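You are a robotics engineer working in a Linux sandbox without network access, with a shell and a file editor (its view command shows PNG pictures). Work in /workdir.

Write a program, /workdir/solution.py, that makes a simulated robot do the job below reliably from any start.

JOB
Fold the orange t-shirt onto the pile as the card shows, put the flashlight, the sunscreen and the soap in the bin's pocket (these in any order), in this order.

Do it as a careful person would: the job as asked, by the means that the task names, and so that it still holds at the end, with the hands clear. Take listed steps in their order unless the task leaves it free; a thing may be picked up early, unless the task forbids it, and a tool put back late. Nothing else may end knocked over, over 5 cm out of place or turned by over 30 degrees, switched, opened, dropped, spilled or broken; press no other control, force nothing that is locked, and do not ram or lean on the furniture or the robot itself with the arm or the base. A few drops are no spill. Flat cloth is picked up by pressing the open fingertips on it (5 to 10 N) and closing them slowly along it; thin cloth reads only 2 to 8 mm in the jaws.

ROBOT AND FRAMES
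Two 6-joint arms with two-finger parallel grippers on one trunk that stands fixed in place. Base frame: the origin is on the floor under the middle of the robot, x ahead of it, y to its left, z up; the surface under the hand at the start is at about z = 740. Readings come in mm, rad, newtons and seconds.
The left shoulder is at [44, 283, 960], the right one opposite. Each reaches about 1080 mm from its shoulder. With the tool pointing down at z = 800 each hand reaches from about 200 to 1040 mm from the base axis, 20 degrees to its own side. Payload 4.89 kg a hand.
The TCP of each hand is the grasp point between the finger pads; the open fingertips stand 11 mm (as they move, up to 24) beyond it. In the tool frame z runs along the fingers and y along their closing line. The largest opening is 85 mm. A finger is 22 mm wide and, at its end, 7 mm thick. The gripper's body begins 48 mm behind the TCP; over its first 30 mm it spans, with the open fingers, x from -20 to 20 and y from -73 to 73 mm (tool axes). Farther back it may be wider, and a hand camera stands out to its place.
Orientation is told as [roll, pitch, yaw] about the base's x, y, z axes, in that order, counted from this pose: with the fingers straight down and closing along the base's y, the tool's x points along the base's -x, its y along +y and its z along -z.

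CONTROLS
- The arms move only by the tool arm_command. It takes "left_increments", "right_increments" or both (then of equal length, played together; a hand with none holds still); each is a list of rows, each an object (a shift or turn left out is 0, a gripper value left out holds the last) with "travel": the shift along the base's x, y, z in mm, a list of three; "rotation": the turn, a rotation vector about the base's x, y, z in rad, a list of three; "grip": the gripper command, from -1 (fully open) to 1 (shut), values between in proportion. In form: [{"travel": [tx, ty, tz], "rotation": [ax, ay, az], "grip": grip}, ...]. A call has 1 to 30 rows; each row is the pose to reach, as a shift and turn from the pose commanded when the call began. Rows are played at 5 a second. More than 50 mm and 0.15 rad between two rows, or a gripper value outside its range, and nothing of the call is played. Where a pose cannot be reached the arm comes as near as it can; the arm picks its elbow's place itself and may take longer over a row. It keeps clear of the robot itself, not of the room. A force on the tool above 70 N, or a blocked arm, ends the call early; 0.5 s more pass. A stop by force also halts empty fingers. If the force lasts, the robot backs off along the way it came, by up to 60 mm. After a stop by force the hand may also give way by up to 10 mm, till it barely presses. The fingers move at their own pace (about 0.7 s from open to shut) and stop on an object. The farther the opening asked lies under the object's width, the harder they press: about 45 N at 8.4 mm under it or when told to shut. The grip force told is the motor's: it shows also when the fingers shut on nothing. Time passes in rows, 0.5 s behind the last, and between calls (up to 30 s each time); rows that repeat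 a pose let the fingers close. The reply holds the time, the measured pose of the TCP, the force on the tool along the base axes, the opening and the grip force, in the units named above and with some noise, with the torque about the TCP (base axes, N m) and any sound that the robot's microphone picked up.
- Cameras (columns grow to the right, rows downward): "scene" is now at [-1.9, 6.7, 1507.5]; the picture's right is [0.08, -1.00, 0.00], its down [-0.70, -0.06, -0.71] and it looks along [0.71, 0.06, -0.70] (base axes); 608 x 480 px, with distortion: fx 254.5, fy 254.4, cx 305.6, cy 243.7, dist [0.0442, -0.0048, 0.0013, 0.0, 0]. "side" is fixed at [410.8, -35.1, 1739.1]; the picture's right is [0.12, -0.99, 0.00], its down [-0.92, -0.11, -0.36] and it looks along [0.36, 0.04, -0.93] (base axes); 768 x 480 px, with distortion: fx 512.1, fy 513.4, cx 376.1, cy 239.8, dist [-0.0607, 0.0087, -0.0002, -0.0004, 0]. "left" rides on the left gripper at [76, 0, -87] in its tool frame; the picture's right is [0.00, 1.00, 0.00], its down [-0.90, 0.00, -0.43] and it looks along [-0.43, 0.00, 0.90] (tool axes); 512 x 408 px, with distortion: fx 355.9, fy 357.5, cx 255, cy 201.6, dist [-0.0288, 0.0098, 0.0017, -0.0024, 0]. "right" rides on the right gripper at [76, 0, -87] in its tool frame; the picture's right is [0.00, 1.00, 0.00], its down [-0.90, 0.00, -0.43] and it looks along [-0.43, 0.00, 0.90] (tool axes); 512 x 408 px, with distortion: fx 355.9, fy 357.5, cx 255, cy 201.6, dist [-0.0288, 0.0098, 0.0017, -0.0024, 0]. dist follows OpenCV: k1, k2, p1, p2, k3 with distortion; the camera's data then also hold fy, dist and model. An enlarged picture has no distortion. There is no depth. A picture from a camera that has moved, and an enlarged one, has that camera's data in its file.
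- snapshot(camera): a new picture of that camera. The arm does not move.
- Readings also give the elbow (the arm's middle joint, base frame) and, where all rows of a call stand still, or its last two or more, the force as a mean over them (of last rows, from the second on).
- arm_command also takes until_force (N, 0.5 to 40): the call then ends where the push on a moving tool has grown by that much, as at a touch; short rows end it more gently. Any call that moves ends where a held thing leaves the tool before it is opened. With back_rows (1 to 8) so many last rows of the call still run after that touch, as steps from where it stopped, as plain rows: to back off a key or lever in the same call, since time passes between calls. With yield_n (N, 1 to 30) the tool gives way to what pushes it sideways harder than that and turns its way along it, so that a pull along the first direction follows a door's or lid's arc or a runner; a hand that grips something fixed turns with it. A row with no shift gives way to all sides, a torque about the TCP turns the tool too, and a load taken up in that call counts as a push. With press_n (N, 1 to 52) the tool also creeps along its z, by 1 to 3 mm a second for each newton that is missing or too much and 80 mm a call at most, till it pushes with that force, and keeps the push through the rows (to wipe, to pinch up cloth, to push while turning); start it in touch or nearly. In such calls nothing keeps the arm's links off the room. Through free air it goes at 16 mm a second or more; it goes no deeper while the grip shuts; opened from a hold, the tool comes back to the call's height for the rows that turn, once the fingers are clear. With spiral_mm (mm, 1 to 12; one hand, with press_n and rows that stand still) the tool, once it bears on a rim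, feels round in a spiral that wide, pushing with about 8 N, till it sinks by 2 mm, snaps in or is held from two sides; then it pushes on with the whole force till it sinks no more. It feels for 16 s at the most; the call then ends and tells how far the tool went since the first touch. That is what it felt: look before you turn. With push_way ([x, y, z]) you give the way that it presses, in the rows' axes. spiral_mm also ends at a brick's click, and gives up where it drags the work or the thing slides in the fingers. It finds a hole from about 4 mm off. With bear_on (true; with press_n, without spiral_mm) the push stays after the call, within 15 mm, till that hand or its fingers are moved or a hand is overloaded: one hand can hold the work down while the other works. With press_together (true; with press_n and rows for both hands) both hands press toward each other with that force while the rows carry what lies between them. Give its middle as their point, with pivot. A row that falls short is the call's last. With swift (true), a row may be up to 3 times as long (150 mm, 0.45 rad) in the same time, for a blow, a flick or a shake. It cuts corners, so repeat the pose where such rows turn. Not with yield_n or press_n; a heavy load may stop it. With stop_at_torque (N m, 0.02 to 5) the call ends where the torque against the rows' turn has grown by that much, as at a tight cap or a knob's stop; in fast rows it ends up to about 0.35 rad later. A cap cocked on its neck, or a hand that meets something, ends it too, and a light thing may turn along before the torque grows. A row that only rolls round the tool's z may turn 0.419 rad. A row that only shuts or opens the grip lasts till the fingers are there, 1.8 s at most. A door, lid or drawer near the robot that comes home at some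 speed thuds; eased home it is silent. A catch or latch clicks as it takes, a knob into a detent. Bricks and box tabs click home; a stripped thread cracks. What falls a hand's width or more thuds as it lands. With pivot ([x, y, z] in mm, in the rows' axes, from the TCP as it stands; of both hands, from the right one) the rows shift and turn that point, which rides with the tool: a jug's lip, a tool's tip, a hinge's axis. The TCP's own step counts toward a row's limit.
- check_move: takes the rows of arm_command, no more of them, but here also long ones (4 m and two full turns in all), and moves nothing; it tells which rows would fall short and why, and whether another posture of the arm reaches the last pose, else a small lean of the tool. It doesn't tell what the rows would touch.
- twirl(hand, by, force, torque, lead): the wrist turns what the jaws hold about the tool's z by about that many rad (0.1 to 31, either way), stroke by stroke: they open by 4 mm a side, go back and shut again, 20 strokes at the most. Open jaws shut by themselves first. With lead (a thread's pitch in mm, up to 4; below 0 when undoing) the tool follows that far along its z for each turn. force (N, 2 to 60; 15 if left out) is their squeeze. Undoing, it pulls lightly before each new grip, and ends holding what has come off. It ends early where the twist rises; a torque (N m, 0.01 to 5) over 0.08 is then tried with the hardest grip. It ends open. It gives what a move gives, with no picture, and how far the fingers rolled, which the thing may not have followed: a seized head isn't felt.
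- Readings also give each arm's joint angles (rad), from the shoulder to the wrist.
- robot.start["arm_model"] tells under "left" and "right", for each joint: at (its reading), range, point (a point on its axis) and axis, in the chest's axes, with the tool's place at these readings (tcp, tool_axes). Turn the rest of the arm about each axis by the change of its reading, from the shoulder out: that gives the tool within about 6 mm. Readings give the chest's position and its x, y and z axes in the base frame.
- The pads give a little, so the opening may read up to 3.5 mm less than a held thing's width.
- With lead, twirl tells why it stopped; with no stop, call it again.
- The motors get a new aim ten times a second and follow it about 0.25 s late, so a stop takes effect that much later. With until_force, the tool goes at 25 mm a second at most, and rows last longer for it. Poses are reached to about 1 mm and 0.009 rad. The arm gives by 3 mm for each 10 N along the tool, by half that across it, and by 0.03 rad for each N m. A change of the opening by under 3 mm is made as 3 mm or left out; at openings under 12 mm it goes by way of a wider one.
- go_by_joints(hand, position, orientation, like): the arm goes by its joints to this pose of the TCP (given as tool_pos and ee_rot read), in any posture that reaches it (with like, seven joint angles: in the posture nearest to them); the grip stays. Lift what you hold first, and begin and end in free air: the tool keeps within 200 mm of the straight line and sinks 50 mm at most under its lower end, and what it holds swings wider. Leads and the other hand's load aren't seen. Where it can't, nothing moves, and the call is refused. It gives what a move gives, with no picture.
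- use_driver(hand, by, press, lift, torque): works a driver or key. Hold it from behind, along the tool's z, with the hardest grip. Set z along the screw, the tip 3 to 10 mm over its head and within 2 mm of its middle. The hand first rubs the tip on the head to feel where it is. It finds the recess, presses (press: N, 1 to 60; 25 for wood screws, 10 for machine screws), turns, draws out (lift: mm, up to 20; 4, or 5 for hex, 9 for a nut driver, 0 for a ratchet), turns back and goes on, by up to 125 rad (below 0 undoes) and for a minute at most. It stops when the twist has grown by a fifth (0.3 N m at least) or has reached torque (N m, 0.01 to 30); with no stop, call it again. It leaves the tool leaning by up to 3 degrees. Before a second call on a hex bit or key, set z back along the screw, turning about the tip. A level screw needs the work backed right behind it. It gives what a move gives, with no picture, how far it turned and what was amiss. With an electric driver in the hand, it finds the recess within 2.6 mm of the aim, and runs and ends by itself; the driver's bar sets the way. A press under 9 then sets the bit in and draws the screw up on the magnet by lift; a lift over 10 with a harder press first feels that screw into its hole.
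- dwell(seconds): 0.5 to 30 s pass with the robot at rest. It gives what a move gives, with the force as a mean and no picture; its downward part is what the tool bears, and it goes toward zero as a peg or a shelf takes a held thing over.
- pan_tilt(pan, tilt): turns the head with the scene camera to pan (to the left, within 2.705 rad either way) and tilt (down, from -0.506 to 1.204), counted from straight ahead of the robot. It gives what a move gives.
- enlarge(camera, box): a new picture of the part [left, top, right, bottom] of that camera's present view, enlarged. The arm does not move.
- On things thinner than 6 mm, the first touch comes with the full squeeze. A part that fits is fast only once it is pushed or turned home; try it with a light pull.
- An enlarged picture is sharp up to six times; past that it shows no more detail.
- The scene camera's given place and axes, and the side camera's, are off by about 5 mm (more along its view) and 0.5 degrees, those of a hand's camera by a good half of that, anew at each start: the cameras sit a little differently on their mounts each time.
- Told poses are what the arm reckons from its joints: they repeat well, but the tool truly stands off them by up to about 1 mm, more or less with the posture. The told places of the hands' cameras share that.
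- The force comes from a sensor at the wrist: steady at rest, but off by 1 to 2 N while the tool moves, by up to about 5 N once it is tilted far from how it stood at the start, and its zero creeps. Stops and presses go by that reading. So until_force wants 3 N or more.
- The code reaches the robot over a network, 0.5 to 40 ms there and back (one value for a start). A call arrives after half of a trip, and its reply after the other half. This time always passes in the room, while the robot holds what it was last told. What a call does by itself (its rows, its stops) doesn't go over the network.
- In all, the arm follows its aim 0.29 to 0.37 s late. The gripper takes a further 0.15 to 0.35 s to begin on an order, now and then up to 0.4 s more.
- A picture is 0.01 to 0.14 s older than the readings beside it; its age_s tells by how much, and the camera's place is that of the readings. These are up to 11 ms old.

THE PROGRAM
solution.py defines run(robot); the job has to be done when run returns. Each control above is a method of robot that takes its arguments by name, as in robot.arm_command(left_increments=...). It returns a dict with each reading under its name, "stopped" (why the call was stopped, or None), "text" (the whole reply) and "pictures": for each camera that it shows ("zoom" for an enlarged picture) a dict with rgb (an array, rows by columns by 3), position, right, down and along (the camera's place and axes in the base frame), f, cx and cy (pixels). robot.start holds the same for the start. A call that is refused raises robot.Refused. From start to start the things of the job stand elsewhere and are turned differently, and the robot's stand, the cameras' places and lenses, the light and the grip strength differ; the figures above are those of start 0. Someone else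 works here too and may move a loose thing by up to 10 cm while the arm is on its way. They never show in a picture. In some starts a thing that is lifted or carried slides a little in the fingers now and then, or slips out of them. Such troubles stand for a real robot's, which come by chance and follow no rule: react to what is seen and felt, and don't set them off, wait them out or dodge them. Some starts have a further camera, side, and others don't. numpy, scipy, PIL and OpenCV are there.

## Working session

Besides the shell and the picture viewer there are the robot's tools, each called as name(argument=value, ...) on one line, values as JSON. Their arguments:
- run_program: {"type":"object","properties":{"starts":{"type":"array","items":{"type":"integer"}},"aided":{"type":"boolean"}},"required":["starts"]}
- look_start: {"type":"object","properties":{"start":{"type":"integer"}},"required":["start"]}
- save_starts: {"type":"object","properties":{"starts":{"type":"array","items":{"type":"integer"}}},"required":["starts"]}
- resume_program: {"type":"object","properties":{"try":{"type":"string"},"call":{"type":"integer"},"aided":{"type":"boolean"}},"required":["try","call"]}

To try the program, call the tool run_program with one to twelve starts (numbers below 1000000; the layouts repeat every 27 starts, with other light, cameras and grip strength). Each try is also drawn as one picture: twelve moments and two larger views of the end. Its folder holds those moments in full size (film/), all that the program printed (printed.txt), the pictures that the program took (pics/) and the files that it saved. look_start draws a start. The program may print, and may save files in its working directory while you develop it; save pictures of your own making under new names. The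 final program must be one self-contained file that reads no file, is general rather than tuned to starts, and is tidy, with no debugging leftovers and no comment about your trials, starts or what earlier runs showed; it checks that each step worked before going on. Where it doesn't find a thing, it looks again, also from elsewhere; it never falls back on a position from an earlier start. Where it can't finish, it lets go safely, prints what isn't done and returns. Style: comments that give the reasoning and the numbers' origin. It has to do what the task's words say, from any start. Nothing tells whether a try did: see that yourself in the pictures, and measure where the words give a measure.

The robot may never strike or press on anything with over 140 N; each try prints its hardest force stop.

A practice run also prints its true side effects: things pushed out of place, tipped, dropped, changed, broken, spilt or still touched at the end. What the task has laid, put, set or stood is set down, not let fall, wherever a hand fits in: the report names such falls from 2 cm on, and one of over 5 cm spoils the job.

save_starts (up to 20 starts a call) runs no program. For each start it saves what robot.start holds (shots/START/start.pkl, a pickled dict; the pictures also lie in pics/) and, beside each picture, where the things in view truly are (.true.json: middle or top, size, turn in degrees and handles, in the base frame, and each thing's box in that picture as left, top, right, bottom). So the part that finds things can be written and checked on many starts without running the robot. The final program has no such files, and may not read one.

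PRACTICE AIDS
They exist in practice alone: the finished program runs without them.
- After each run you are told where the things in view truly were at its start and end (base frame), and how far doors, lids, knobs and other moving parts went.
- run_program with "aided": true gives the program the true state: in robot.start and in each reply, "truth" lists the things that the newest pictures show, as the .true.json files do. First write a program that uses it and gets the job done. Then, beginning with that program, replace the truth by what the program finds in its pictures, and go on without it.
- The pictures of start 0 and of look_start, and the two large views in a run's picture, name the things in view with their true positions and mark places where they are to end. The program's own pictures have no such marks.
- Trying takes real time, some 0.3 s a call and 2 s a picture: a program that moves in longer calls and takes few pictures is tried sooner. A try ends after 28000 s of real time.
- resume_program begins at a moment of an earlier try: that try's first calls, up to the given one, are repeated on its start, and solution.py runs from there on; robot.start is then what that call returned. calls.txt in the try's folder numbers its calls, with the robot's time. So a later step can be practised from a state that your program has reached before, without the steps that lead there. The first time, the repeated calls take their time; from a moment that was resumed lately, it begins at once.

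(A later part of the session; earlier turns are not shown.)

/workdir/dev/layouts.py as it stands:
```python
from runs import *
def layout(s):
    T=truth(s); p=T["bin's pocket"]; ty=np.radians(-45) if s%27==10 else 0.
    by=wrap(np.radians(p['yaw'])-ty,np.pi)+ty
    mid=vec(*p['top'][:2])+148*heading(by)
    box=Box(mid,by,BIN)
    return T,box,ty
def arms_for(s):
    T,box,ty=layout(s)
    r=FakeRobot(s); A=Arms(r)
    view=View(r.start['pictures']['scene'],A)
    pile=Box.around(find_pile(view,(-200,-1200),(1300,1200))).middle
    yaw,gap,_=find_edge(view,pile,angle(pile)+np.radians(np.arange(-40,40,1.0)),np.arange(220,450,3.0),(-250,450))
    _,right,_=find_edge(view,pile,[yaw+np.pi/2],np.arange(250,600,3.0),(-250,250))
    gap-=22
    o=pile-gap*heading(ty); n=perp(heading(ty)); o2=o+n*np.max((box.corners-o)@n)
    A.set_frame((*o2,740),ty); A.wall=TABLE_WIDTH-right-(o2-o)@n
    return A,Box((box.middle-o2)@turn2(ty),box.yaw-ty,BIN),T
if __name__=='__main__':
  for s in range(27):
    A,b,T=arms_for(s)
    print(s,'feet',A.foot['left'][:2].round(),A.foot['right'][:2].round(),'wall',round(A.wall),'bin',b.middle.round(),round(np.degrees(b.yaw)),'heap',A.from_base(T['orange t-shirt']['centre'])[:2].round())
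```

```bash
cd /workdir/dev; cat p2_vision.py p3_work.py
```

```text
# ----------------------------------------------------------------------------------------------
# Seeing
# ----------------------------------------------------------------------------------------------

TABLE_TINT = vec(0.08, -0.19)     # log(red / green) and log(blue / green) of the table top
TABLE_WIDTH = 1235.0              # its left edge stands at a wall
BIN = vec(400.0, 265.0)           # length and width at the rim
PILE = vec(229.0, 189.0)          # length and width of the folded shirts in it
RIM, PILE_TOP = 36.0, 46.0


class Tints:
    """Colours as log ratios to green. They hardly change with shade, and the camera's cast is
    taken out by way of the table, which then reads 0, 0."""

    def __init__(self, rgb, blur=0.8):
        light = np.log(cv2.GaussianBlur(rgb.astype(np.float32), (0, 0), blur) + 4)
        self.light = light[..., 1]
        red, blue = light[..., 0] - self.light, light[..., 2] - self.light
        top = (np.hypot(red - TABLE_TINT[0], blue - TABLE_TINT[1]) < 0.12) & (self.light > 4.4)
        cast = (np.median(red[top]), np.median(blue[top])) if top.sum() > 200 else TABLE_TINT
        self.red, self.blue = red - cast[0], blue - cast[1]
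        self.table_light = np.median(self.light[top]) if top.sum() > 200 else 5.1

    # Thresholds lie about half way between the table and the thing: the shirt reads (0.48, -0.36),
    # the pile (-0.35, -0.19) and the bin (-0.53, 0.50).
    @property
    def orange(self):
        return (self.red > 0.24) & (self.blue < 0.02) & (self.red - self.blue > 0.36)

    @property
    def green(self):
        return (self.red < -0.18) & (self.blue < 0.1)

    @property
    def bin_blue(self):
        return (self.red < -0.25) & (self.blue > 0.25)


def opened(mask, size=3):
    return cv2.morphologyEx(mask.astype(np.uint8), cv2.MORPH_OPEN, np.ones((size, size), np.uint8)) > 0


def closed(mask, size):
    disc = cv2.getStructuringElement(cv2.MORPH_ELLIPSE, (size, size))
    return cv2.morphologyEx(mask.astype(np.uint8), cv2.MORPH_CLOSE, disc) > 0


def largest(mask):
    labels, count = ndimage.label(mask)
    return labels == 1 + np.argmax(np.bincount(labels.ravel())[1:]) if count else mask


class Box:
    """A rectangle: its middle, the heading of its length, and its length and width."""

    def __init__(self, middle, yaw=0.0, size=(0, 0)):
        self.middle, self.yaw, self.size = np.array(middle, float), float(yaw), np.array(size, float)

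    @staticmethod
    def around(points, near_yaw=0.0):
        middle, size, degrees = cv2.minAreaRect(np.asarray(points, np.float32))
        yaw = near_yaw + wrap(np.radians(degrees) - near_yaw, np.pi / 2)
        return Box(middle, yaw, size if abs(np.cos(yaw - np.radians(degrees))) > 0.5 else size[::-1])

    def local(self, points):
        return (np.asarray(points, float)[..., :2] - self.middle) @ turn2(self.yaw)

    def place(self, points):
        return self.middle + np.asarray(points, float) @ turn2(self.yaw).T

    @property
    def corners(self):
        return self.place(np.array([[-1, -1], [1, -1], [1, 1], [-1, 1]]) * self.size / 2)

    def clearance(self, points):
        """How far the points lie outside; negative inside."""
        over = np.abs(self.local(points)) - self.size / 2
        return np.linalg.norm(np.maximum(over, 0), axis=-1) + np.minimum(over.max(-1), 0)


def find_pile(view, low=(0, -450), high=(600, 150)):
    """The outline of the green pile, or None. Seen from aslant, the outline has its near part low
    down and its far part, which tapers, half way up: 16 mm above the table on average."""
    plan = Plan(view, low, high, 16.0)
    mask = largest(opened(plan.sample(Tints(view.rgb).green.astype(np.float32)) > 0.5, 5))
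    return plan.outline(mask) if mask.sum() * plan.step ** 2 > 15000 else None


def find_bin(view, pile_middle):
    """The rim of the bin that the pile lies in, or None unless it is seen whole."""
    plan = Plan(view, pile_middle - 330, pile_middle + 330, RIM)
    tints = Tints(view.rgb)
    mask = largest(opened(plan.sample((tints.bin_blue | tints.green).astype(np.float32)) > 0.5))
    if not mask.any():
        return None
    box = Box.around(plan.outline(mask))
    # On a side that faces the camera, the outline is the wall's foot and not its rim.
    camera, sides = box.local(view.position), np.outer((-1, 1), box.size / 2)
    sides += ((camera - sides) * sides > 0) * (sides - camera) * RIM / (view.position[2] - RIM)
    return Box(box.place(sides.mean(0)), box.yaw, BIN) if np.all(np.abs(sides[1] - sides[0] - BIN) < 25) else None


def fold_setback(view, pile):
    """How far the orange shirt's fold lies behind the near edge of the pile, seen from the front.
    Where it hangs down so far that it hides the pile's foot, -25 is returned."""
    tints, edges = Tints(view.rgb), []
    along = np.arange(-190.0, 0)
    lines = pile.place(np.stack(np.meshgrid(along, np.arange(-60, 61, 10.0)), -1))
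    for colour, z in ((tints.orange, PILE_TOP), (tints.green, 4.0)):
        plan = Plan(view, pile.middle - 220, pile.middle + 220, z, 1.0)
        hit = plan.at(opened(plan.sample(colour.astype(np.float32)) > 0.5), lines, 0) > 0
        edges.append(np.where(hit.any(1), along[hit.argmax(1)], np.nan))
    if np.isnan(edges[0]).mean() > 0.5:
        raise Trouble("the shirt is not on the pile")
    return -25.0 if np.isnan(edges[0] - edges[1]).mean() > 0.5 else np.nanmedian(edges[0] - edges[1])


def find_edge(view, point, yaws, gaps, span):
    """A table edge: the line with a heading out of yaws, a distance out of gaps short of the point,
    where the dark floor gives way to the bright top most clearly. span is the part of the line that
    is looked at. Returns the heading across the edge, the distance and the mean step in brightness."""
    fine = gaps[1] - gaps[0]
    plan = Plan(view, point - 300 * fine, point + 300 * fine, 0.0, fine)
    tints = Tints(view.rgb)
    light, seen = plan.sample(tints.light), ndimage.binary_erosion(plan.seen, iterations=3)
    top = plan.sample((np.hypot(tints.red, tints.blue) < 0.12).astype(np.float32))
    along = np.arange(span[0], span[1], 10.0)
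    best = (0.0, 0.0, 0.0)
    for yaw in yaws:
        line = point - gaps[:, None, None] * heading(yaw) + along[:, None] * perp(heading(yaw))
        inner, outer = line + 2 * fine * heading(yaw), line - 2 * fine * heading(yaw)
        step = np.clip(plan.at(light, inner) - plan.at(light, outer), 0, 1.5) * plan.at(top, inner)
        score = (step * plan.at(seen, outer, 0)).mean(1)
        if score.max() > best[2]:
            best = (yaw, gaps[np.argmax(score)], score.max())
    return best


# The shirt lying flat, measured in a picture of it: along from the middle of its hem, and across.
# The sleeves, which reach 245 mm from its middle, are left out because they lie as they fall.
LENGTH, NECK, HALF_BODY, ARMPIT = 441.0, 428.0, 152.0, 257.0
HEM_LINE = [(0, 0), (0, HALF_BODY), (ARMPIT - 30, HALF_BODY)]
TOP_LINE = [(NECK, 0), (LENGTH, 49), (410, 100)]
SEAMS = np.concatenate([np.linspace(a, b, int(dist(a, b) / 12) + 2) * (1, side) for line in (HEM_LINE, TOP_LINE)
                        for a, b in zip(line, line[1:]) for side in (1, -1)])


class Cloth:
    """The orange shirt as one view shows it, taken to lie at height z."""

    def __init__(self, view, z=3.0):
        self.plan = Plan(view, (-160, -460), (600, 720), z)
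        orange = largest(closed(opened(self.plan.sample(Tints(view.rgb).orange.astype(np.float32)) > 0.5), 5))
        self.mask = ndimage.binary_fill_holes(orange)
        self.area = self.mask.sum() * self.plan.step ** 2
        if self.area < 4000:
            raise Trouble("the shirt is not in view")
        # The print on the chest leaves holes of some 3000 mm2 in the orange.
        self.print = self.plan.xy[self.mask & ~orange]
        self.print_shows = len(self.print) * self.plan.step ** 2 > 900
        self.points = self.plan.xy[self.mask]
        self.outline = self.plan.outline(self.mask)
        self.whole = bool(self.plan.seen[ndimage.binary_dilation(self.mask, iterations=2)].all())

    def tip(self, score, reach=35.0):
        """The point of the outline that scores best, and the direction from it into the cloth."""
        ring = np.roll(self.outline, -int(np.argmax(score)), 0)
        far = np.linalg.norm(ring - ring[0], axis=1) > reach
        ahead, behind = ring[np.argmax(far)] - ring[0], ring[::-1][np.argmax(far[::-1])] - ring[0]
        return ring[0], heading(angle(ahead) + (angle(behind) - angle(ahead)) % (2 * np.pi) / 2)

    def edge(self, frame, way, at, band=8.0):
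        """How far the cloth reaches in a direction (one of the frame's axes, either way), at this
        place on the frame's other axis."""
        local = frame.local(self.outline)
        near = np.abs(local[:, int(way[0] != 0)] - at) < band
        return (local[near] @ way).max() if near.any() else -np.inf

    def body(self, yaws, right=HALF_BODY, left=HALF_BODY):
        """Fits the flat shirt's outline, folded in to these half widths, starting from each of these
        headings. Returns its frame, from the hem's middle towards the collar, and how far each
        point of SEAMS lies inside."""
        seams = np.column_stack([SEAMS[:, 0], np.clip(SEAMS[:, 1], -right, left)])
        depth = self.plan.step * (ndimage.distance_transform_edt(self.mask) - ndimage.distance_transform_edt(~self.mask))

        def misfit(p):
            return self.plan.at(depth, Box(p[:2], p[2] / 200).place(seams))

        fits = [optimize.least_squares(misfit, [*(self.points.mean(0) - 230 * heading(yaw)), 200 * yaw], loss="cauchy",
                                       f_scale=8, jac=lambda p: np.column_stack(
                                           [(misfit(p + step) - misfit(p - step)) / 4 for step in 2 * np.eye(3)]))
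                for yaw in yaws]
        best = min(fits, key=lambda fit: fit.cost).x
        return Box(best[:2], wrap(best[2] / 200)), misfit(best)




# The small things: the size of the coloured body, its length first, and how far its long edges are
# rounded off. The sunscreen's white cap, 22 mm across, makes it 94 mm long.
BODIES = {"sunscreen": ((71, 44, 26), 4), "soap": ((84, 52, 28), 2), "flashlight": ((90, 30, 30), 9)}
CAP = np.array([(*(11 * heading(a)), z) for a in np.arange(12) * np.pi / 6 for z in (71, 94)])


class Thing(Box):
    """A small thing's footprint, its height, and the part of its picture that these explain."""

    def __init__(self, name, middle, yaw, size, height, match=1.0):
        super().__init__(middle, yaw, size)
        self.name, self.height, self.match = name, height, match


def thing_outline(view, name, pile):
    """The outline of the thing's colour, as cast on the table from the camera, or None. It is
    sought from the bin rightwards, but not on the pile, where the shirt's print has such colours."""
    tints = Tints(view.rgb)
    # The soap reads (0.35, 0.70), the sunscreen (0.14, -0.7 to -1.2) and the flashlight (1.45, -0.13).
    mask = {"soap": (tints.red > 0.14) & (tints.blue > 0.33),
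            "sunscreen": (tints.blue < -0.36) & (tints.red > -0.05) & (tints.red < 0.3),
            "flashlight": (tints.red + tints.blue > 0.45) & (np.abs(tints.blue + 0.2) < 0.3)}[name]
    parts = []
    for contour in cv2.findContours(opened(mask).astype(np.uint8), cv2.RETR_EXTERNAL, cv2.CHAIN_APPROX_SIMPLE)[0]:
        outline = view.on_plane(contour[:, 0], 0.0).astype(np.float32)
        x, y = outline.mean(0)
        if -100 < x < 650 and -800 < y < 10 and pile.clearance(view.on_plane(contour[:, 0], 70.0).mean(0)) > 0:
            parts.append(outline)
    main = max(parts, key=cv2.contourArea, default=None)
    if main is None or cv2.contourArea(main) < 300:
        return None
    if name != "flashlight":
        return main
    # A black grip parts its red head from its red tail.
    return cv2.convexHull(np.concatenate([part for part in parts if dist(part.mean(0), main.mean(0)) < 85]))[:, 0]


def find_thing(view, name, pile):
    """Draws the thing lying on each of its faces and turned every way, and returns what covers its
    outline best; None if it is not in view."""
    outline = thing_outline(view, name, pile)
    if outline is None:
        return None
    camera, low = view.position, outline.min(0) - 60

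    def drawn(shape, *hiding):
        image = np.zeros((np.ptp(outline, axis=0).astype(int) + 120)[::-1], np.uint8)
        for points in (shape, *hiding):
            cv2.fillPoly(image, [np.round(8 * (points - low)).astype(np.int32)], int(points is shape), shift=3)
        moments = cv2.moments(image)
        return image, vec(moments["m10"], moments["m01"]) / max(moments["m00"], 1)

    def cast(box, corners):
        points = camera[:2] + (box.place(corners[:, :2]) - camera[:2]) * camera[2] / (camera[2] - corners[:, 2:])
        return cv2.convexHull(points.astype(np.float32))[:, 0]

    seen, middle = drawn(outline)
    size, round_by = BODIES[name]
    fits = []
    for order in ((0, 1, 2), (1, 2, 0), (0, 2, 1)):
        length, width, height = np.take(size, order)
        capped = name == "sunscreen" and order[2] == 0
        box, blur = Box(middle + low), 0.0
        for box.yaw in np.radians(np.arange(0, 180, 3)):
            for _ in range(2 if box.yaw else 6):
                body = np.array([np.multiply(signs, (np.subtract(size, cut) / 2 + blur)) for signs in
                                 itertools.product((-1, 1), repeat=3) for cut in ((0, 2 * round_by, 0), (0, 0, 2 * round_by))])
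                image, found = drawn(cast(box, body[:, order] + (0, 0, height / 2)), *[cast(box, CAP)] * capped)
                box.middle = box.middle + (middle - found) * (1 - height / 2 / camera[2])
                # Blur makes a strong colour spread, by up to 2 mm.
                blur = np.clip(blur + 8 * (1 - image.sum() / seen.sum()), -1, 2)
            # Lying down, the sunscreen may have its cap at either end.
            footprint = (length + 46 * (name == "sunscreen" and not capped), width)
            fits.append(Thing(name, box.middle, box.yaw, footprint, 94 if capped else height,
                              np.sum(image & seen) / np.sum(image | seen)))
    # The way in which it stands as a rule gets the benefit of the doubt.
    return max(fits, key=lambda thing: thing.match + 0.08 * (thing.height in (94, size[2] * (name != "sunscreen"))))
# ----------------------------------------------------------------------------------------------
# The work place and the moves that handle cloth
# ----------------------------------------------------------------------------------------------

FREE = vec(235.0, 270.0)          # the middle of the free part of the table, left of the bin


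class Work:
    def __init__(self, robot):
        self.arms = Arms(robot)
        self.bin = self.pile = None
        self.bulk = {}        # for a hand that holds cloth: the way it leaves the fingers, counted from the yaw

    def survey(self):
        """Finds the table, the bin and the pile, and sets the table's frame."""
        arms = self.arms
        view = View(arms.robot.start["pictures"]["scene"], arms)
        for pan in (0.0, 0.5, -0.5, 1.0, -1.0, None):
            outline = find_pile(view, (-200, -1200), (1300, 1200))
            if outline is not None:
                break
            if pan is None:
                raise Trouble("the pile is nowhere to be seen")
            self.travel({})
            arms.call("pan_tilt", pan=pan, tilt=0.75)
            view = arms.picture("scene")
        pile = Box.around(outline).middle
        yaw, gap, _ = find_edge(view, pile, angle(pile) + np.radians(np.arange(-40, 40, 1.0)),
                                np.arange(220, 450, 3.0), (-250, 450))
        _, right, _ = find_edge(view, pile, [yaw + np.pi / 2], np.arange(250, 600, 3.0), (-250, 250))
        # The head sees the lower edge of the table's front, which seems 22 mm nearer.
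        gap -= 22
        arms.set_frame(arms.to_base([*(pile - gap * heading(yaw) + 160 * perp(heading(yaw))), 0]), yaw)
        arms.wall = TABLE_WIDTH - right - 160
        self.travel({"left": [self.rise("left", 330), self.view_pose("left", (170, 300))],
                     "right": [self.rise("right", 330), self.view_pose("right", (250, -230), 520)]})
        yaw, gap, _ = find_edge(arms.picture("left"), vec(200, 250), np.radians(np.arange(-2, 2.1, 0.25)),
                                np.arange(160, 240, 1.5), (-250, 250))
        for target, height in (((250, -230), 520), ((250, -160), 620), ((170, -200), 620)):
            view = self.look(target, height, "right")
            outline = find_pile(view)
            box = outline is not None and find_bin(view, Box.around(outline).middle)
            if box:
                break
        else:
            raise Trouble("the bin is nowhere to be seen")
        origin = vec(200, 250) - gap * heading(yaw)
        origin += perp(heading(yaw)) * np.max((box.corners - origin) @ perp(heading(yaw)))
        self.bin = Box((box.middle - origin) @ turn2(yaw), box.yaw - yaw, BIN)
        self.pile = Box(self.bin.place((53, 0)), self.bin.yaw, PILE)
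        arms.wall -= origin[1]
        arms.set_frame(arms.to_base([*origin, 0]), arms.yaw + yaw)

    def view_pose(self, hand, target, height=620.0, yaw=0.0):
        """A pose from which the hand's camera has the target amid the part of its picture that the
        fingers leave free: that lies 0.34 rad ahead of the tool's axis."""
        for tilt in np.arange(0.06, 0.9, 0.06):
            for way in (0, 0.3, -0.3, 0.6, -0.6, 0.9, -0.9):
                pose = Pose((0, 0, 0), yaw + way, tilt * heading(yaw + way))
                camera = vec(*(target - height * np.tan(tilt + 0.34) * heading(pose.yaw)), height)
                pose.at = camera - pose.axes @ (CAMERA - (0, 0, TIP))
                if self.arms.reaches(hand, pose.at, pose.yaw, pose.lean):
                    return pose
        raise Trouble("the %s camera cannot see %s" % (hand, target))

    def rise(self, hand, z=130.0):
        """The waypoint that takes a low hand straight up, clear of everything on the table."""
        now = self.arms.aim[hand]
        return self.arms.nearest(hand, now.to(z=max(z, now.at[2])).at, now.yaw, 1.45, np.linalg.norm(now.lean))

    def rest_pose(self, hand):
        """High up in front of its own shoulder, out of the other arm's way."""
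        arms = self.arms
        return arms.nearest(hand, (*(arms.foot[hand] + 520 * arms.ahead)[:2], 400), angle(arms.ahead))

    def travel(self, paths):
        """Moves empty hands. One that has no path and holds nothing goes to rest meanwhile."""
        for hand in HANDS:
            if hand not in paths and hand not in self.bulk and dist(self.arms.aim[hand].at, self.rest_pose(hand).at) > 20:
                paths[hand] = [self.rise(hand), self.rest_pose(hand)]
        if paths:
            self.arms.travel(paths)

    def look(self, target, height=620.0, hand="left", yaw=0.0):
        """A view of the target by this hand's camera, with its fingers open."""
        pose = self.view_pose(hand, vec(*target), height, yaw)
        if dist(self.arms.aim[hand].at, pose.at) > 5:
            self.travel({hand: [(self.rise(hand), 85.0), pose, pose]})
        return self.arms.picture(hand)

    def clear_of_bin(self, pose, opening):
        """Whether the fingers and the camera stay off the bin's rim."""
        points = pose.hull(opening)
        return not np.any((self.bin.clearance(points) < 6) & (points[:, 2] < RIM + 14))

    def pinch_pose(self, hand, place, yaw, opening, slack=0.6, height=0.0):
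        """The pose that sets both fingertips on the table round this place, with a yaw near the one
        asked or its reverse, or None. The hand leans only about the line between its fingertips,
        so that both touch."""
        arms = self.arms
        if place[0] < 6:
            return None
        turn, flip, tilt = (a.ravel() for a in np.meshgrid(
            np.linspace(-slack, slack, 13), np.arange(-2, 3) * np.pi, np.arange(-0.8, 0.81, 0.05)))
        yaws = yaw + turn + flip
        way = heading(yaws).T
        # A leaning finger touches with its rear corner, 11 mm from its middle.
        at = np.column_stack([place + way * np.clip(40 * tilt, -8, 8)[:, None], height + 11 * np.abs(np.sin(tilt))])
        lean = way * tilt[:, None]
        good = arms.reaches(hand, at, yaws, lean) & arms.reaches(hand, at + (0, 0, 70), yaws, lean)
        cost = 1.5 * np.abs(tilt) + np.abs(turn) + 0.1 * np.abs(yaws - angle(place - arms.foot[hand][:2]))
        for k in [k for k in np.argsort(cost) if good[k]][:150]:
            pose = Pose(at[k], yaws[k], lean[k])
            if self.clear_of_bin(pose, opening) and (OTHER[hand] not in self.bulk
                                                     or min(arms.room(hand, pose.moved(dz=dz)) for dz in (0, 70)) > 0):
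                return pose
        return None

    def touch(self, hand, pose, deeper):
        """Goes down from over this pose till the fingers bear on something. Returns the pose that
        presses a little deeper: the arm gives 0.3 mm for each newton."""
        if not self.arms.go(hand, pose.moved(dz=-14), until_force=4):
            raise Trouble("the fingers met nothing")
        return self.arms.aim[hand].moved(dz=-deeper)

    def pinch(self, poses, opening, inward, above=12.0, deeper=1.3):
        """Presses the open fingertips of each hand on the cloth, with about 6 N, and shuts them
        along it. inward is the way from there into the cloth."""
        arms = self.arms
        self.travel({h: [(self.rise(h, 70), opening), (pose.moved(dz=70), opening), (pose.moved(dz=above), opening, 200)]
                     for h, pose in poses.items()})
        pressed = {h: self.touch(h, pose, deeper) for h, pose in poses.items()}
        # The fingers grow longer as they shut, and the hand rises with them.
        arms.play({h: [(pose.moved(dz=0.8 * (TIP - tip_length(opening))), 0.0)] for h, pose in pressed.items()})
        for hand, pose in poses.items():
            self.bulk[hand] = angle(inward) - pose.yaw
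        self.check_hold()

    def pinch_tip(self, hand, tip, inward, above=12.0):
        place = tip + 17 * inward
        pose = self.pinch_pose(hand, place, angle(inward), 40.0, 1.2)
        if pose is None:
            raise Trouble("the %s hand cannot get at the shirt" % hand)
        self.pinch({hand: pose}, 40.0, inward, above)

    def check_hold(self):
        # Cloth reads 1.7 mm or more in the jaws, and empty jaws 0.
        for hand in self.bulk:
            if self.arms.opening(hand) < 0.8:
                raise Trouble("the %s hand has no hold of the shirt" % hand)

    def carry(self, waypoints, speed):
        """Moves the hands that hold the cloth. Each waypoint gives a pose for each of them."""
        stopped = self.arms.move({h: [point[h] for point in waypoints] for h in waypoints[0]}, speed)
        if stopped:
            raise Trouble("the move was stopped: %s" % stopped)
        self.check_hold()

    def let_go(self, hands, away=(0.0, 0.0)):
        """Opens just enough to free the cloth, and fully once the fingers have drawn off it."""
        arms = self.arms
        arms.move({h: [(arms.aim[h], 26.0), (arms.aim[h].moved(*away, 20), 26.0), (arms.aim[h].moved(*away, 45), 50.0)]
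                   for h in hands})
        for hand in hands:
            self.bulk.pop(hand, None)

    def yaw_for(self, hand, way):
        """The yaw at which the held cloth leaves the fingers towards this heading."""
        plane = angle(self.arms.aim[hand].at - self.arms.foot[hand])
        return plane + np.clip(wrap(way - self.bulk[hand] - plane), -2.5, 2.5)

    def press_paths(self, hand, places, yaws, slack, height):
        """Lists of poses that keep both open fingertips on the cloth along these places, with these
        yaws or their reverse, give or take slack; the most upright first."""
        turn, flip, tilt = (a.ravel() for a in np.meshgrid(
            np.linspace(-slack, slack, 11), np.arange(-3, 4) * np.pi, np.arange(-0.8, 0.81, 0.1)))
        yaws = yaws + (turn + flip)[:, None]
        lean = tilt[:, None, None] * np.moveaxis(heading(yaws), 0, -1)
        z = height + 11 * np.abs(np.sin(tilt)) - (TIP - tip_length(85.0)) * np.cos(tilt)
        at = np.concatenate([np.broadcast_to(places, lean.shape), np.broadcast_to(z[:, None, None], (*yaws.shape, 1))], -1)
        good = (self.arms.reaches(hand, at, yaws, lean) & self.arms.reaches(hand, at + (0, 0, 65), yaws, lean)).all(1)
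        cost = np.abs(tilt) + 0.2 * np.abs(turn) + 0.05 * np.abs(yaws.mean(1) + 0.5 * SIDE[hand])
        paths = [[Pose(*pose) for pose in zip(at[k], yaws[k], lean[k])] for k in np.argsort(cost) if good[k]]
        return [path for path in paths[:80] if self.clear_of_bin(path[-1], 85.0)]

    def slide(self, frames, spots=((0, 0),), slack=np.pi / 2, height=0.0):
        """Slides the cloth from the first of these frames through the others. The open fingertips
        press on it at one or two spots of the frame, side by side across it give or take slack. Cloth
        holds on the pads and on itself better than on what it lies on, so it follows as one piece."""
        arms = self.arms
        steps = [Box(a.middle + s * (b.middle - a.middle), a.yaw + s * (b.yaw - a.yaw))
                 for a, b in zip(frames, frames[1:]) for s in np.linspace(0, 1, 5)]
        yaws = np.array([step.yaw for step in steps])

        def ways(hand, spot):
            return self.press_paths(hand, [step.place(spot) for step in steps], yaws, slack, height)

        pairs = itertools.product(ways("right", spots[0])[:8], ways("left", spots[1])) if len(spots) == 2 else ()
        both = ({"right": right, "left": left} for right, left in pairs
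                if all(arms.room("left", left[k].moved(dz=a), right[k].moved(dz=b)) > 8
                       for k, a, b in ((0, 22, 0), (0, 0, 0), (0, 65, 65), (-1, 0, 0))))
        single = ({hand: path} for hand in HANDS for path in ways(hand, np.mean(spots, 0)))
        paths = next(itertools.chain(both, single), None)
        if paths is None:
            raise Trouble("the hands cannot slide the shirt there")
        self.travel({h: [(self.rise(h), 85.0), path[0].moved(dz=65), (path[0].moved(dz=22), 85.0, 200)]
                     for h, path in paths.items()})
        for hand, path in paths.items():
            dz = self.touch(hand, path[0], 2.2).at[2] - path[0].at[2]
            paths[hand] = [pose.moved(dz=dz) for pose in (*path, path[-1], path[-1].moved(dz=40))]
        arms.move(paths, 130)

    def find_shirt(self):
        """The shirt, wherever it lies: seen whole if that can be."""
        seen = []
        for hand, target in (("left", FREE), ("right", self.pile.middle), ("left", (80, 100))):
            try:
                seen.append(Cloth(self.look(target, hand=hand), 10))
            except Trouble:
                continue
            if seen[-1].whole:
                break
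        if not seen:
            raise Trouble("the shirt is nowhere to be seen")
        return max(seen, key=lambda cloth: cloth.area)

    def fetch(self):
        """Lifts the shirt from wherever it lies, so that it falls open, and lays it on the free part
        of the table. A folded shirt's open end is its far one, as a rule."""
        cloth = self.find_shirt()
        inner = cloth.plan.xy[ndimage.binary_erosion(cloth.mask, iterations=11)][::25]
        for hand, place in itertools.product(HANDS, inner[np.argsort(-inner[:, 0])]):
            height = (PILE_TOP + 8) * (self.pile.clearance(place) < -10)
            # Seen from the front, what lies on the pile seems some 20 mm farther off.
            pose = self.pinch_pose(hand, place - (0.4 * height, 0), 0.0, 40.0, 1.2, height)
            if pose:
                self.pinch({hand: pose}, 40.0, vec(-1, 0), above=35)
                return self.put_down()
        raise Trouble("no hand can get at the shirt")

    def put_down(self):
        """Lays down whatever the hands hold of the shirt on the free part of the table."""
        arms = self.arms
        holding = [hand for hand in self.bulk if arms.opening(hand) > 0.8]
        keep = ["left"] if "left" in holding else holding
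        if set(self.bulk) - set(keep):
            self.let_go(set(self.bulk) - set(keep))
        for hand in keep:
            self.travel({})
            yaw = arms.aim[hand].yaw
            path = [self.rise(hand, 300), *[arms.nearest(hand, (x, FREE[1], z), yaw) for x, z in ((200, 480), (330, 50))]]
            arms.go(hand, *path, speed=BRISK)
            self.let_go([hand])

    def recover(self):
        """After a mishap, frees the hands: gently if that can be."""
        try:
            self.put_down()
        except Trouble:
            self.let_go(list(self.bulk) or HANDS)
```

```bash
cd /workdir/dev; cat p5_items.py p6_run.py; echo ------; cat hooks.py e12.py; echo -----; cat mock.py; cat x.sh tr.sh
```

```text
# ----------------------------------------------------------------------------------------------
# The small things
# ----------------------------------------------------------------------------------------------

POCKET, POCKET_FLOOR = vec(94.0, 252.0), 4.0       # its middle lies 148 mm in front of the bin's
# Each thing's place along the pocket, and its turn: 26, 84 and 90 mm in a row leave gaps of 10 to
# 16 mm. The soap keeps the flashlight, which may roll, off the standing sunscreen.
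PLACES = {"sunscreen": (103.0, 0.0), "soap": (38.0, np.pi / 2), "flashlight": (-65.0, np.pi / 2)}
CARRY = RIM + 16                  # the height of a carried thing's underside
PINCH = 12.0                      # jaws asked this far under a thing's width press with their full 45 N


def gap(points, things):
    """How far these points keep from things that stand on the table or in the pocket, sideways or upward."""
    return min(np.maximum(thing.clearance(points), points[:, 2] - 1.15 * thing.height).min() for thing in things)


def outline_of(thing, z):
    ring = thing.corners
    return np.column_stack([np.concatenate([np.linspace(a, b, 8) for a, b in zip(ring, np.roll(ring, 1, 0))]), [z] * 32])


class Packing(Work):
    @property
    def pocket(self):
        return Box(self.bin.place((-148, 0)), self.bin.yaw, POCKET)

    def in_pocket(self, thing):
        return self.pocket.clearance(thing.middle) < -8 and self.pocket.clearance(thing.corners).max() < 14

    def obstacles(self, things):
        """These things, the four walls of the pocket, and the rest of the bin with the shirts in it."""
        pocket, (x, y) = self.pocket, POCKET / 2 + 3
        walls = [((-x, 0), (6, BIN[1])), ((0, y), (2 * x, 6)), ((0, -y), (2 * x, 6)), ((x + 147, 0), (300, BIN[1]))]
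        return [*things, Thing("pile", self.pile.middle, self.pile.yaw, PILE + 20, PILE_TOP + 45),
                *[Thing("bin", pocket.place(at), pocket.yaw, size, RIM) for at, size in walls]]

    def find_things(self):
        """Looks at the bin and to its right, and elsewhere for as long as something is not seen well."""
        things = {}
        for target, height, yaw in (((230, -290), 600, 0.0), ((330, -430), 480, 0.0), ((120, -400), 480, 0.5), ((150, -200), 420, 0.0)):
            view = self.look(target, height, "right", yaw)
            self.bin = find_bin(view, self.pile.middle) or self.bin
            for thing in filter(None, (find_thing(view, name, self.pile) for name in BODIES)):
                things[thing.name] = max(things.get(thing.name, thing), thing, key=lambda thing: thing.match)
            # In the pocket, its wall hides a part of them.
            if sum(thing.match > (0.3 if self.in_pocket(thing) else 0.6) for thing in things.values()) == len(BODIES):
                break
        return things

    def grips(self, thing):
        """Ways to hold the thing, the most upright first: how awkward each is, its pose, and the width in
        the jaws. The fingertips reach 45 mm down a tall thing, and nearly to the table beside a low one."""
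        found = []
        for turn, width in ((0.0, thing.size[1]), (np.pi / 2, thing.size[0])):
            for yaw in wrap(thing.yaw + turn + vec(0, np.pi)) if width < 60 else ():
                # Flat faces allow a lean about the line between the pads, but hardly one across it.
                for tilt, cant in itertools.product(np.arange(-0.6, 0.61, 0.1), (0, 0.1, -0.1, 0.2, -0.2, 0.3, -0.3)):
                    if abs(cant) < (0.35 if thing.name == "flashlight" else 0.15):
                        lean = turn2(yaw) @ (tilt, cant)
                        z = max(thing.height - 45, (9 if thing.name == "soap" else 5) + 11 * abs(np.sin(tilt)) + 30 * abs(cant))
                        found.append((abs(tilt) + 3 * abs(cant) + 0.03 * abs(yaw) + 0.1 * turn,
                                      Pose((*(thing.middle + 12 * lean), z), yaw, lean), width))
        return sorted(found, key=lambda grip: grip[0])

    def free_place(self, thing, others):
        """The thing as it is to lie in the pocket: at its own place, or where there is most room."""
        pocket, obstacles = self.pocket, self.obstacles(others)
        along, turn = PLACES[thing.name]
        places = [Thing(thing.name, pocket.place((0, y)), pocket.yaw + yaw, thing.size, thing.height)
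                  for y in np.arange(-110, 111, 3.0) for yaw in (0.0, np.pi / 2)]
        return max(places, key=lambda place: min(gap(outline_of(place, 0), obstacles), 9) - 0.01 * (
            abs(pocket.local(place.middle)[1] - along) + 20 * abs(place.yaw - pocket.yaw - turn)))

    def plan(self, thing, others):
        """The hand, its pose at the thing and in the pocket, the width in its jaws, their opening, and the
        room that all this leaves, counted up to 8 mm. None if no hand reaches."""
        place, obstacles, best = self.free_place(thing, others), self.obstacles(others), None
        score = -np.inf
        for hand in HANDS[::-1]:
            for awkward, grip, width in self.grips(thing):
                if 8 - 8 * awkward <= score + 1:
                    break
                if not self.arms.reaches(hand, grip.at + vec(0, 0, 1) * [[0], [95]], grip.yaw, grip.lean).all():
                    continue
                for turn in sorted(wrap(grip.yaw + place.yaw - thing.yaw + vec(0, np.pi)) - grip.yaw, key=abs):
                    put = Pose((*(place.middle + turn2(turn) @ (grip.at[:2] - thing.middle)), grip.at[2] + POCKET_FLOOR),
                               grip.yaw + turn, turn2(turn) @ grip.lean)
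                    for opening in (width + 28, width + 18) if self.arms.reaches(hand, put.at, put.yaw, put.lean) else ():
                        room = min(gap(grip.hull(opening), obstacles), gap(put.hull(width + 8), obstacles), 8)
                        if room - 8 * awkward > score + 1:
                            best, score = (hand, grip, put, width, opening, room), room - 8 * awkward
        return best

    def put_away(self, thing, others):
        arms = self.arms
        # Someone may move it while the hand is on its way, so it is seen anew from just above.
        for _ in range(5):
            plan = self.plan(thing, others)
            if plan is None or plan[-1] < -3:
                raise Trouble("no hand can get at the %s" % thing.name)
            hand, grip, put, width, opening, _ = plan
            hover = grip.moved(dz=95)
            if dist(arms.aim[hand].at, hover.at) < 12 and abs(arms.aim[hand].yaw - hover.yaw) < 0.2:
                break
            self.travel({hand: [(self.rise(hand, 150), opening), arms.nearest(hand, hover.to(z=max(150, hover.at[2])).at, hover.yaw, 0.9),
                                (hover, opening, 200), hover]})
            view = arms.picture(hand)
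            thing = find_thing(view, thing.name, self.pile)
            if thing is None:
                raise Trouble("it is no longer where it was")
            others = [max(other, find_thing(view, other.name, self.pile) or other, key=lambda seen: min(seen.match, 0.7) + 0.01 * (seen is not other))
                      for other in others]
        else:
            raise Trouble("the %s is seen somewhere else each time" % thing.name)

        arms.go(hand, (hover, opening), *[grip.to(z=thing.height + 15)] * 2)
        seen = find_thing(arms.picture(hand), thing.name, self.pile)
        if seen is None or dist(seen.middle, thing.middle) > 18:
            raise Trouble("the %s has been moved" % thing.name)
        if arms.go(hand, grip, until_force=5):
            raise Trouble("the fingers met something beside the %s" % thing.name)
        arms.go(hand, (grip, width - PINCH))
        self.check_grip(hand, thing, width)
        path = self.way(thing, grip, put, others)
        stopped = arms.go(hand, (path[0], None, 100), *path[1:], path[-1], speed=200)
        self.check_grip(hand, thing, width)
        if not stopped:
            arms.go(hand, put.moved(dz=-6), until_force=4)
        # The arm stops up to 6 mm late; what stands much higher rests on the rim or on another thing.
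        if stopped or arms.aim[hand].at[2] > put.at[2] + 14:
            arms.go(hand, arms.aim[hand].to(z=path[0].at[2]), *path[-2::-1], speed=200)
            arms.go(hand, grip.moved(dz=-6), until_force=4)
            raise Trouble("the %s does not go into the pocket there" % thing.name)
        self.release(hand)

    def release(self, hand):
        now = self.arms.aim[hand]
        self.arms.go(hand, (now, min(self.arms.opening(hand) + 9, 85.0)))
        self.arms.go(hand, now.moved(dz=25), now.moved(dz=95), speed=120)

    def check_grip(self, hand, thing, width):
        if self.arms.opening(hand) < width - PINCH + 3:
            raise Trouble("the %s is not in the fingers" % thing.name)

    def way(self, thing, grip, put, others):
        """The path that carries the thing over its place: low, and higher only if something tall is in the way."""
        obstacles = self.obstacles(others)
        beside = put.to(self.pocket.place((0, -POCKET[1] / 2 - 70)))
        for height, via in itertools.product((CARRY, 110.0), ([], [grip.towards(beside, 0.5).to(beside.at)])):
            path = [pose.to(z=grip.at[2] + height) for pose in (grip, *via, put)]
            steps = [a.towards(b, s) for a, b in zip(path, path[1:]) for s in np.linspace(0, 1, 20)]
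            if all(gap(np.vstack([pose.hull(thing.size[1]), outline_of(Box(pose.at[:2], thing.yaw + pose.yaw - grip.yaw, thing.size), height)]),
                       obstacles) > 7 for pose in steps):
                break
        return path

    def pack(self):
        """Puts the things in the pocket. Returns the names of those that are not in it in the end."""
        for attempt in range(10):
            things = self.find_things()
            todo = [thing for thing in things.values() if not self.in_pocket(thing)]
            if not todo or attempt == 9:
                return [name for name in BODIES if name not in things or things[name] in todo]
            # The tall sunscreen goes first, as it is most in the way.
            others = {thing: [other for other in things.values() if other is not thing] for thing in todo}
            thing = max(todo, key=lambda thing: (self.plan(thing, others[thing]) or [-99])[-1] + 0.1 * thing.height)
            try:
                self.put_away(thing, others[thing])
            except Trouble as trouble:
                print(trouble)
                for hand in HANDS:
                    if self.arms.aim[hand].at[2] < 200:
                        self.release(hand)


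class Job(Folding, Packing):
    def do(self):
        """Returns what is left undone."""
        self.survey()
        misfit = self.fold_shirt()
        undone = [] if misfit <= 0 else ["the shirt is not folded neatly on the pile"]
        return undone + ["the %s is not in the pocket" % name for name in self.pack()]


def run(robot):
    job = Job(robot)
    try:
        undone = job.do()
        job.travel({})
    except Trouble as trouble:
        undone = ["the work was broken off: %s" % trouble]
        job.recover()
    print("not done: " + "; ".join(undone) if undone else "done")
------
import time as _time, os as _os, re as _re, json as _json
np.set_printoptions(precision=1,suppress=True,linewidth=200)
_T0=_time.time(); _N=[0]; _TRUTH={}; _ARMS=[]
def log(*a):
    with open("log.txt","a") as f: print(*a,file=f)
def variant():
    m=_re.search(r'start(\d+)',_os.getcwd()); return int(m.group(1)) if m else 0
_call=Arms.call
def _logged(self,name,**args):
    rep=_call(self,name,**args); _N[0]+=1; _ARMS[:]=[self]
    tr=rep.get('truth') or []
    for t in tr: _TRUTH[t['name']]=t
    import sys
    f=sys._getframe(1); who=[]
    while f and f.f_code.co_name not in('run','<module>'):
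        if f.f_code.co_name not in('play','move','go','call'): who.append(f.f_code.co_name)
        f=f.f_back
    s=f"[{_N[0]}] {name[:4]} {'<'.join(who[:3])} real={_time.time()-_T0:.0f} t={self.reply['t']:.1f}"
    for h in HANDS:
        if h+'_increments' in args:
            m=self.measured(h); s+=f" {h[0].upper()}{m.at.round()} y{m.yaw:.1f} l{np.linalg.norm(m.lean):.2f} F{self.force(h)} w{self.opening(h)}"
    if rep['stopped']: s+=' STOP '+('touch' if 'as much as was asked' in rep['stopped'] else rep['stopped'][:150])
    if 'fall' in rep['text'] or 'short' in rep['text'] or 'sound' in rep['text']: s+=' TEXT '+' | '.join(l.replace('hand out of reach, approached as far as the arm can','') for l in rep['text'].split('\n') if 'fall' in l or 'short' in l or 'sound' in l)[:200]
    log(s)
    if rep.get('pictures'):
        meta={'n':_N[0],'t':self.reply['t'],'who':who,'cam':list(rep['pictures'])[0],'origin':self.origin.tolist(),'yaw':float(self.yaw),'wall':float(self.wall),'truth':tr,
              'hands':{h:self.measured(h).at.tolist() for h in HANDS},'open':{h:self.opening(h) for h in HANDS}}
        with open('meta.jsonl','a') as f: f.write(_json.dumps(meta)+'\n')
        if any(t['name']=='orange t-shirt' for t in tr): log('   TRUTH',keys().round().tolist(),_TRUTH['orange t-shirt']['lies_open'],_TRUTH['orange t-shirt']['top_z']-740)
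    return rep
Arms.call=_logged
def keys():
    t=_TRUTH['orange t-shirt']; return np.array([_ARMS[0].from_base(p) for p in t['own_corners']+[t['neck']]])


_run=run
def run(robot):
    import traceback
    try: main(robot)
    except Exception: log(traceback.format_exc()[-900:])
_print=print
def print(*a,**k):
    _print(*a,**k)
    if not k: log('TROUBLE',*a)
def resumed(robot,run,bulk={}):
    "a Work set up as in an earlier try"
    import pickle
    s=int(_re.search(r'start(\d+)',run).group(1))
    st=pickle.load(open(f'/workdir/shots/{s%27}/start.pkl','rb'))
    for k in ('arm_model','chest position'):
        if k not in robot.start: robot.start[k]=st[k]
    if 'left_tool_pos' not in robot.start: robot.start.update(robot.dwell(seconds=0.5))
    m=_json.loads(open(f'/workdir/runs/{run}/meta.jsonl').readlines()[-1])
    b=_re.search(r'bin \[ *(\S+) +(\S+) *\] (\S+)',open(f'/workdir/runs/{run}/log.txt').read())
    w=Job(robot); w.arms.set_frame(m['origin'],m['yaw']); w.arms.wall=m['wall']
    w.bin=Box([float(b.group(1)),float(b.group(2))],float(b.group(3)),BIN); w.bulk=dict(bulk); w.pile=Box(w.bin.place((53,0)),w.bin.yaw,PILE)
    log('frame',w.arms.origin,'bin',w.bin.middle,w.bin.yaw,'resumed',run,[w.arms.aim[h].yaw for h in HANDS])
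    return w

def _wrap(cls,name,after):
    f=getattr(cls,name)
    def g(*a,**k):
        r=f(*a,**k); after(r,*a,**k); return r
    setattr(cls,name,staticmethod(g) if isinstance(cls.__dict__.get(name),staticmethod) else g)
_wrap(Cloth,'body',lambda r,c,*y,**k:log('  body',r[0].middle,round(r[0].yaw,2),'fit15 %.2f fit30 %.2f kept %.2f'%(np.mean(abs(r[1])<15),np.mean(abs(r[1])<30),np.mean(abs(r[1][abs(SEAMS[:,1])<91])<15)),'print',c.print_shows,'area',c.area))
_wrap(Cloth,'tip',lambda r,c,s:log('  tip',r[0],r[1],'to keys',np.linalg.norm(keys()[:,:2]-r[0],axis=1).round() if _TRUTH else ''))
_wrap(Box,'around',lambda r,*a:log('  box',r.middle,round(r.yaw,3),r.size))
_wrap(Folding,'collar_end',lambda r,v,f:log('  collar',np.array(r),f.place(r)))
_wrap(Work,'survey',lambda r,w:log('frame',w.arms.origin,w.arms.yaw,'wall',w.arms.wall,'bin',w.bin.middle,w.bin.yaw))
_fs=fold_setback
def fold_setback(v,p):
    r=_fs(v,p); t=_TRUTH.get('orange t-shirt'); log('  setback',r,t and np.sort(p.local([_ARMS[0].from_base(c) for c in t['corners']])[:,0])+114.5); return r
_wrap(Folding,'misfit',lambda r,w:log('  misfit',r))
_ft=find_thing
def find_thing(v,n,p):
    r=_ft(v,n,p); t=_TRUTH.get(n)
    if r: log('  thing',n,r.middle,round(np.degrees(r.yaw)),int(r.height),round(r.match,2),t and _ARMS[0].from_base(t['centre']))
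    return r
VAR={0:dict(),1:dict(),2:dict(under=-50.0),3:dict(),5:dict(),7:dict(),14:dict(),17:dict(),
     6:dict(back=45.0),11:dict(short=44.0,over2=62.0),12:dict(),21:dict(short=44.0,over2=62.0)}
ATTEMPTS=2
def stereo(w):
    for yaw in (-0.9,0.5):
        w.look(w.pile.middle,300,'left',yaw)
_mf=Folding.misfit; _CNT=[0]
def _misfit(w):
    r=_mf(w); stereo(w); _CNT[0]+=1
    return 99 if variant() in (0,2) and _CNT[0]==1 else r
Folding.misfit=_misfit
def main(robot):
    P.update(VAR.get(variant(),{})); log(P); _run(robot)
-----
"whole program on a kinematic robot with scripted shapes"
import sys,traceback,time
from dry import *
import layouts
def mock(s,verbose=False):
    ns=load(); g=type('G',(),ns); Box=ns['Box']; vec=ns['vec']; heading=ns['heading']
    A0,b,T=layouts.arms_for(s)
    r=Robot(s,None); w=ns['Folding'](r) if 'Job' not in ns else ns['Job'](r); A=w.arms
    A.set_frame(A0.origin,A0.yaw); A.wall=A0.wall; w.bin=Box(b.middle,b.yaw,ns['BIN']); w.pile=Box(w.bin.place((53,0)),b.yaw,ns['PILE'])
    half=[(0,153),(257,152),(243,195),(333,245),(396,128),(441,49),(428,0)]; shirt=np.array(half+[(v,-u) for v,u in half[-2::-1]],float)
    strip=np.array([(0,91),(413,91),(441,49),(428,0),(441,-49),(413,-91),(0,-91)],float)
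    st={'n':{}}
    def shape():
        f=sys._getframe(2); who=f.f_code.co_name; k=st['n'][who]=st['n'].get(who,-1)+1
        if who=='find_shirt': who='take_hem'; k=0 if k==0 else 3
        elif who=='take_hem': k+=1
        if who=='take_hem':
            if k==3: return np.array([(150,200),(340,250),(330,330),(160,320)])
            c=A.from_base(T['orange t-shirt']['centre'])[:2]
            return [c+np.array([(-90,-70),(100,-80),(20,120),(-100,30)]),np.array([(95,60),(200,150),(240,430),(100,250)]),np.array([(250,40),(360,520),(200,400),(60,230)])][k%3]
        if who=='lay_out': return Box((-90,210),0,(0,0)).place(shirt)
        if who=='spread': return Box((25,st['slide'][1]),0.0,(0,0)).place(shirt)
        if who=='shift': return Box(st['slide'],0.02).place(np.maximum(shirt,(-1,-91)) if st['slide'][1]<200 else shirt)
        if who=='fold_in': return Box((25,255),0.05).place(np.maximum(shirt,(-1,-91))) if k==0 else Box((25,135),0.02).place(strip)
        if who=='overhang': return Box(st['slide']-(220,0)).place(strip) if k==0 else Box(st['slide'],0,(225,188)).corners
        if who=='fold_in_half': return Box(st['top']-(115,0),0,(225,188)).corners
        if who=='misfit': return Box(w.pile.middle,w.pile.yaw,(225,188)).corners
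    def init(c,view,z=3.):
        c.plan=ns['Plan'](view,(-160,-460),(600,720),z); m=np.zeros(c.plan.seen.shape,np.uint8)
        cv2.fillPoly(m,[((shape()-c.plan.low)/2)[:,::-1].round().astype(np.int32)],1); c.mask=m>0; c.area=m.sum()*4; c.print_shows=sys._getframe(1).f_code.co_name=='misfit'; c.print=w.pile.place([(-30,0)]); c.whole=True
        c.points=c.plan.xy[c.mask]; c.outline=c.plan.outline(c.mask)
    ns['Cloth'].__init__=init
    sl=ns['Work'].slide
    def slide(self,fr,*k,**kk): st['slide']=fr[-1].middle; return sl(self,fr,*k,**kk)
    ns['Work'].slide=slide
    def ce(v,f): st['top']=f.place((232,-10)); return (232,-10)
    ns['Folding'].collar_end=staticmethod(ce); ns['find_pile']=lambda *a:w.pile.corners
    seq=iter([25,-25,-8,5]*9); ns['fold_setback']=lambda *a:next(seq); ns['ATTEMPTS']=1; msgs=[]; ns['print']=lambda *a,**k:print(*a,**k) if k else msgs.append(str(a))
    play=ns['Arms'].play; bad=[]
    def checked(self,rows,**o):
        who=[f.name for f in traceback.extract_stack()[:-1] if f.name not in('move','go','carry','mock','<module>')][-4:]
        for i in range(len(next(iter(rows.values())))):
            p={h:rows[h][i][0] if h in rows else self.aim[h] for h in ns['HANDS']}
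            rm=self.room('left',p['left'],p['right'])
            if rm<-5 and verbose: print(i,round(rm),[(p[h].at.round(),round(p[h].yaw,1),p[h].lean) for h in p])
            if rm<-5: bad.append('ROOM '+'/'.join(who[-3:])+str(round(rm,-1)))
            for h in rows:
                self.STRETCH=815
                if not self.reaches(h,p[h].at,p[h].yaw,p[h].lean): bad.append('/'.join(who[-3:])+':'+h[0])
                self.STRETCH=803
        return play(self,rows,**o)
    ns['Arms'].play=checked
    t=time.time()
    try: res=str(w.fold_shirt())+' '.join(msgs)
    except Exception as e: res=' '.join(f.name for f in traceback.extract_tb(e.__traceback__)[1:])+': '+repr(e)
    L=open('log.txt').read()
    print(s,res,'t=%.0f'%r.st['t'],'cpu %.1f'%(time.time()-t),'turns',L.count('carry<turn_in'),'touch',L.count('touch<slide'),' '.join(sorted(set(bad))).replace('fold_shirt/','').replace('travel/travel','tr'))
    if verbose: print(L)
if __name__=='__main__':
    for s in (map(int,sys.argv[1].split(',')) if len(sys.argv)>1 else range(27)): mock(s,len(sys.argv)>2)
#!/bin/bash
# experiment = parts + logging hooks + the script on stdin
cd /workdir; cat dev/p1_base.py dev/p2_vision.py dev/p3_work.py dev/p[4-9]_*.py dev/hooks.py - 2>/dev/null > solution.py; python3 -m py_compile solution.py
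#!/bin/bash
# troubles of a run
cd /workdir; for d in $(ls -d runs/$1_start* | sort -t t -k3 -n); do echo "== ${d##*start} $(grep -hE "TROUBLE|Error|TEXT|STOP [^t]" $d/log.txt | sed 's/real=[^ ]* //; s/ [LR]\[.*w[0-9.]* / /' | cut -c1-170 | tr '\n' ';') $(head -c 400 $d/printed.txt | tr '\n' ';')"; done
```

```bash
cd /workdir/dev; sed -i "s/return Box((25,255),0.05).place(np.maximum(shirt,(-1,-91))) if k==0 else Box((25,135),0.02).place(strip)/return Box((25,st['slide'][1]),0.0).place(np.maximum(shirt,(-1,-91))) if st['slide'][1]>200 else Box(st['slide'],0.02).place(strip)/" mock.py; ./x.sh < e12.py; python3 mock.py 2>&1 | cut -c1-260
```

```text
0 99 t=152 cpu 1.9 turns 2 touch 5 lay_on_pile/bite:l
1 99 t=149 cpu 1.9 turns 2 touch 5 
2 99 t=150 cpu 2.1 turns 2 touch 5 
3 99 t=157 cpu 2.2 turns 2 touch 6 
4 99 t=151 cpu 2.0 turns 2 touch 5 
5 99 t=156 cpu 2.1 turns 2 touch 6 
6 99 t=149 cpu 1.9 turns 2 touch 5 
7 99 t=150 cpu 1.7 turns 2 touch 4 
8 99 t=161 cpu 1.8 turns 2 touch 6 lay_on_pile/bite:l
9 99 t=159 cpu 1.9 turns 2 touch 6 fold_in_half/bite:l
10 inf('the arms cannot hold the shirt at [347. 121.]; starting again',) t=121 cpu 1.6 turns 2 touch 4 ROOM fold_in_half/bite-10.0 ROOM fold_in_half/bite-20.0 ROOM fold_in_half/bite-30.0 ROOM recover/put_down-10.0 ROOM recover/put_down-20.0 ROOM recover/put_do
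11 99 t=148 cpu 1.6 turns 2 touch 5 
12 99 t=158 cpu 1.9 turns 2 touch 6 
13 99 t=162 cpu 1.7 turns 3 touch 5 fold_in_half/bite:l lay_on_pile/bite:l
14 99 t=155 cpu 1.6 turns 3 touch 4 fold_in_half:l
15 99 t=159 cpu 1.9 turns 2 touch 6 
16 99 t=152 cpu 1.8 turns 2 touch 5 
17 99 t=152 cpu 1.6 turns 2 touch 4 fold_in_half/bite:l fold_in_half:l lay_on_pile/bite:l turn_in/pinch/touch:r
18 99 t=159 cpu 1.7 turns 2 touch 6 
19 99 t=158 cpu 1.8 turns 2 touch 6 
20 99 t=158 cpu 1.9 turns 2 touch 6 fold_in_half/bite:l
21 99 t=162 cpu 1.6 turns 3 touch 5 fold_in_half:l
22 99 t=164 cpu 1.7 turns 3 touch 6 fold_in_half/bite:l
23 99 t=150 cpu 1.8 turns 2 touch 5 
24 99 t=154 cpu 1.5 turns 3 touch 4 fold_in_half:l
25 99 t=152 cpu 1.7 turns 2 touch 5 
26 99 t=149 cpu 1.8 turns 2 touch 5 spread/take_hem:l spread/take_hem/let_go:l
```

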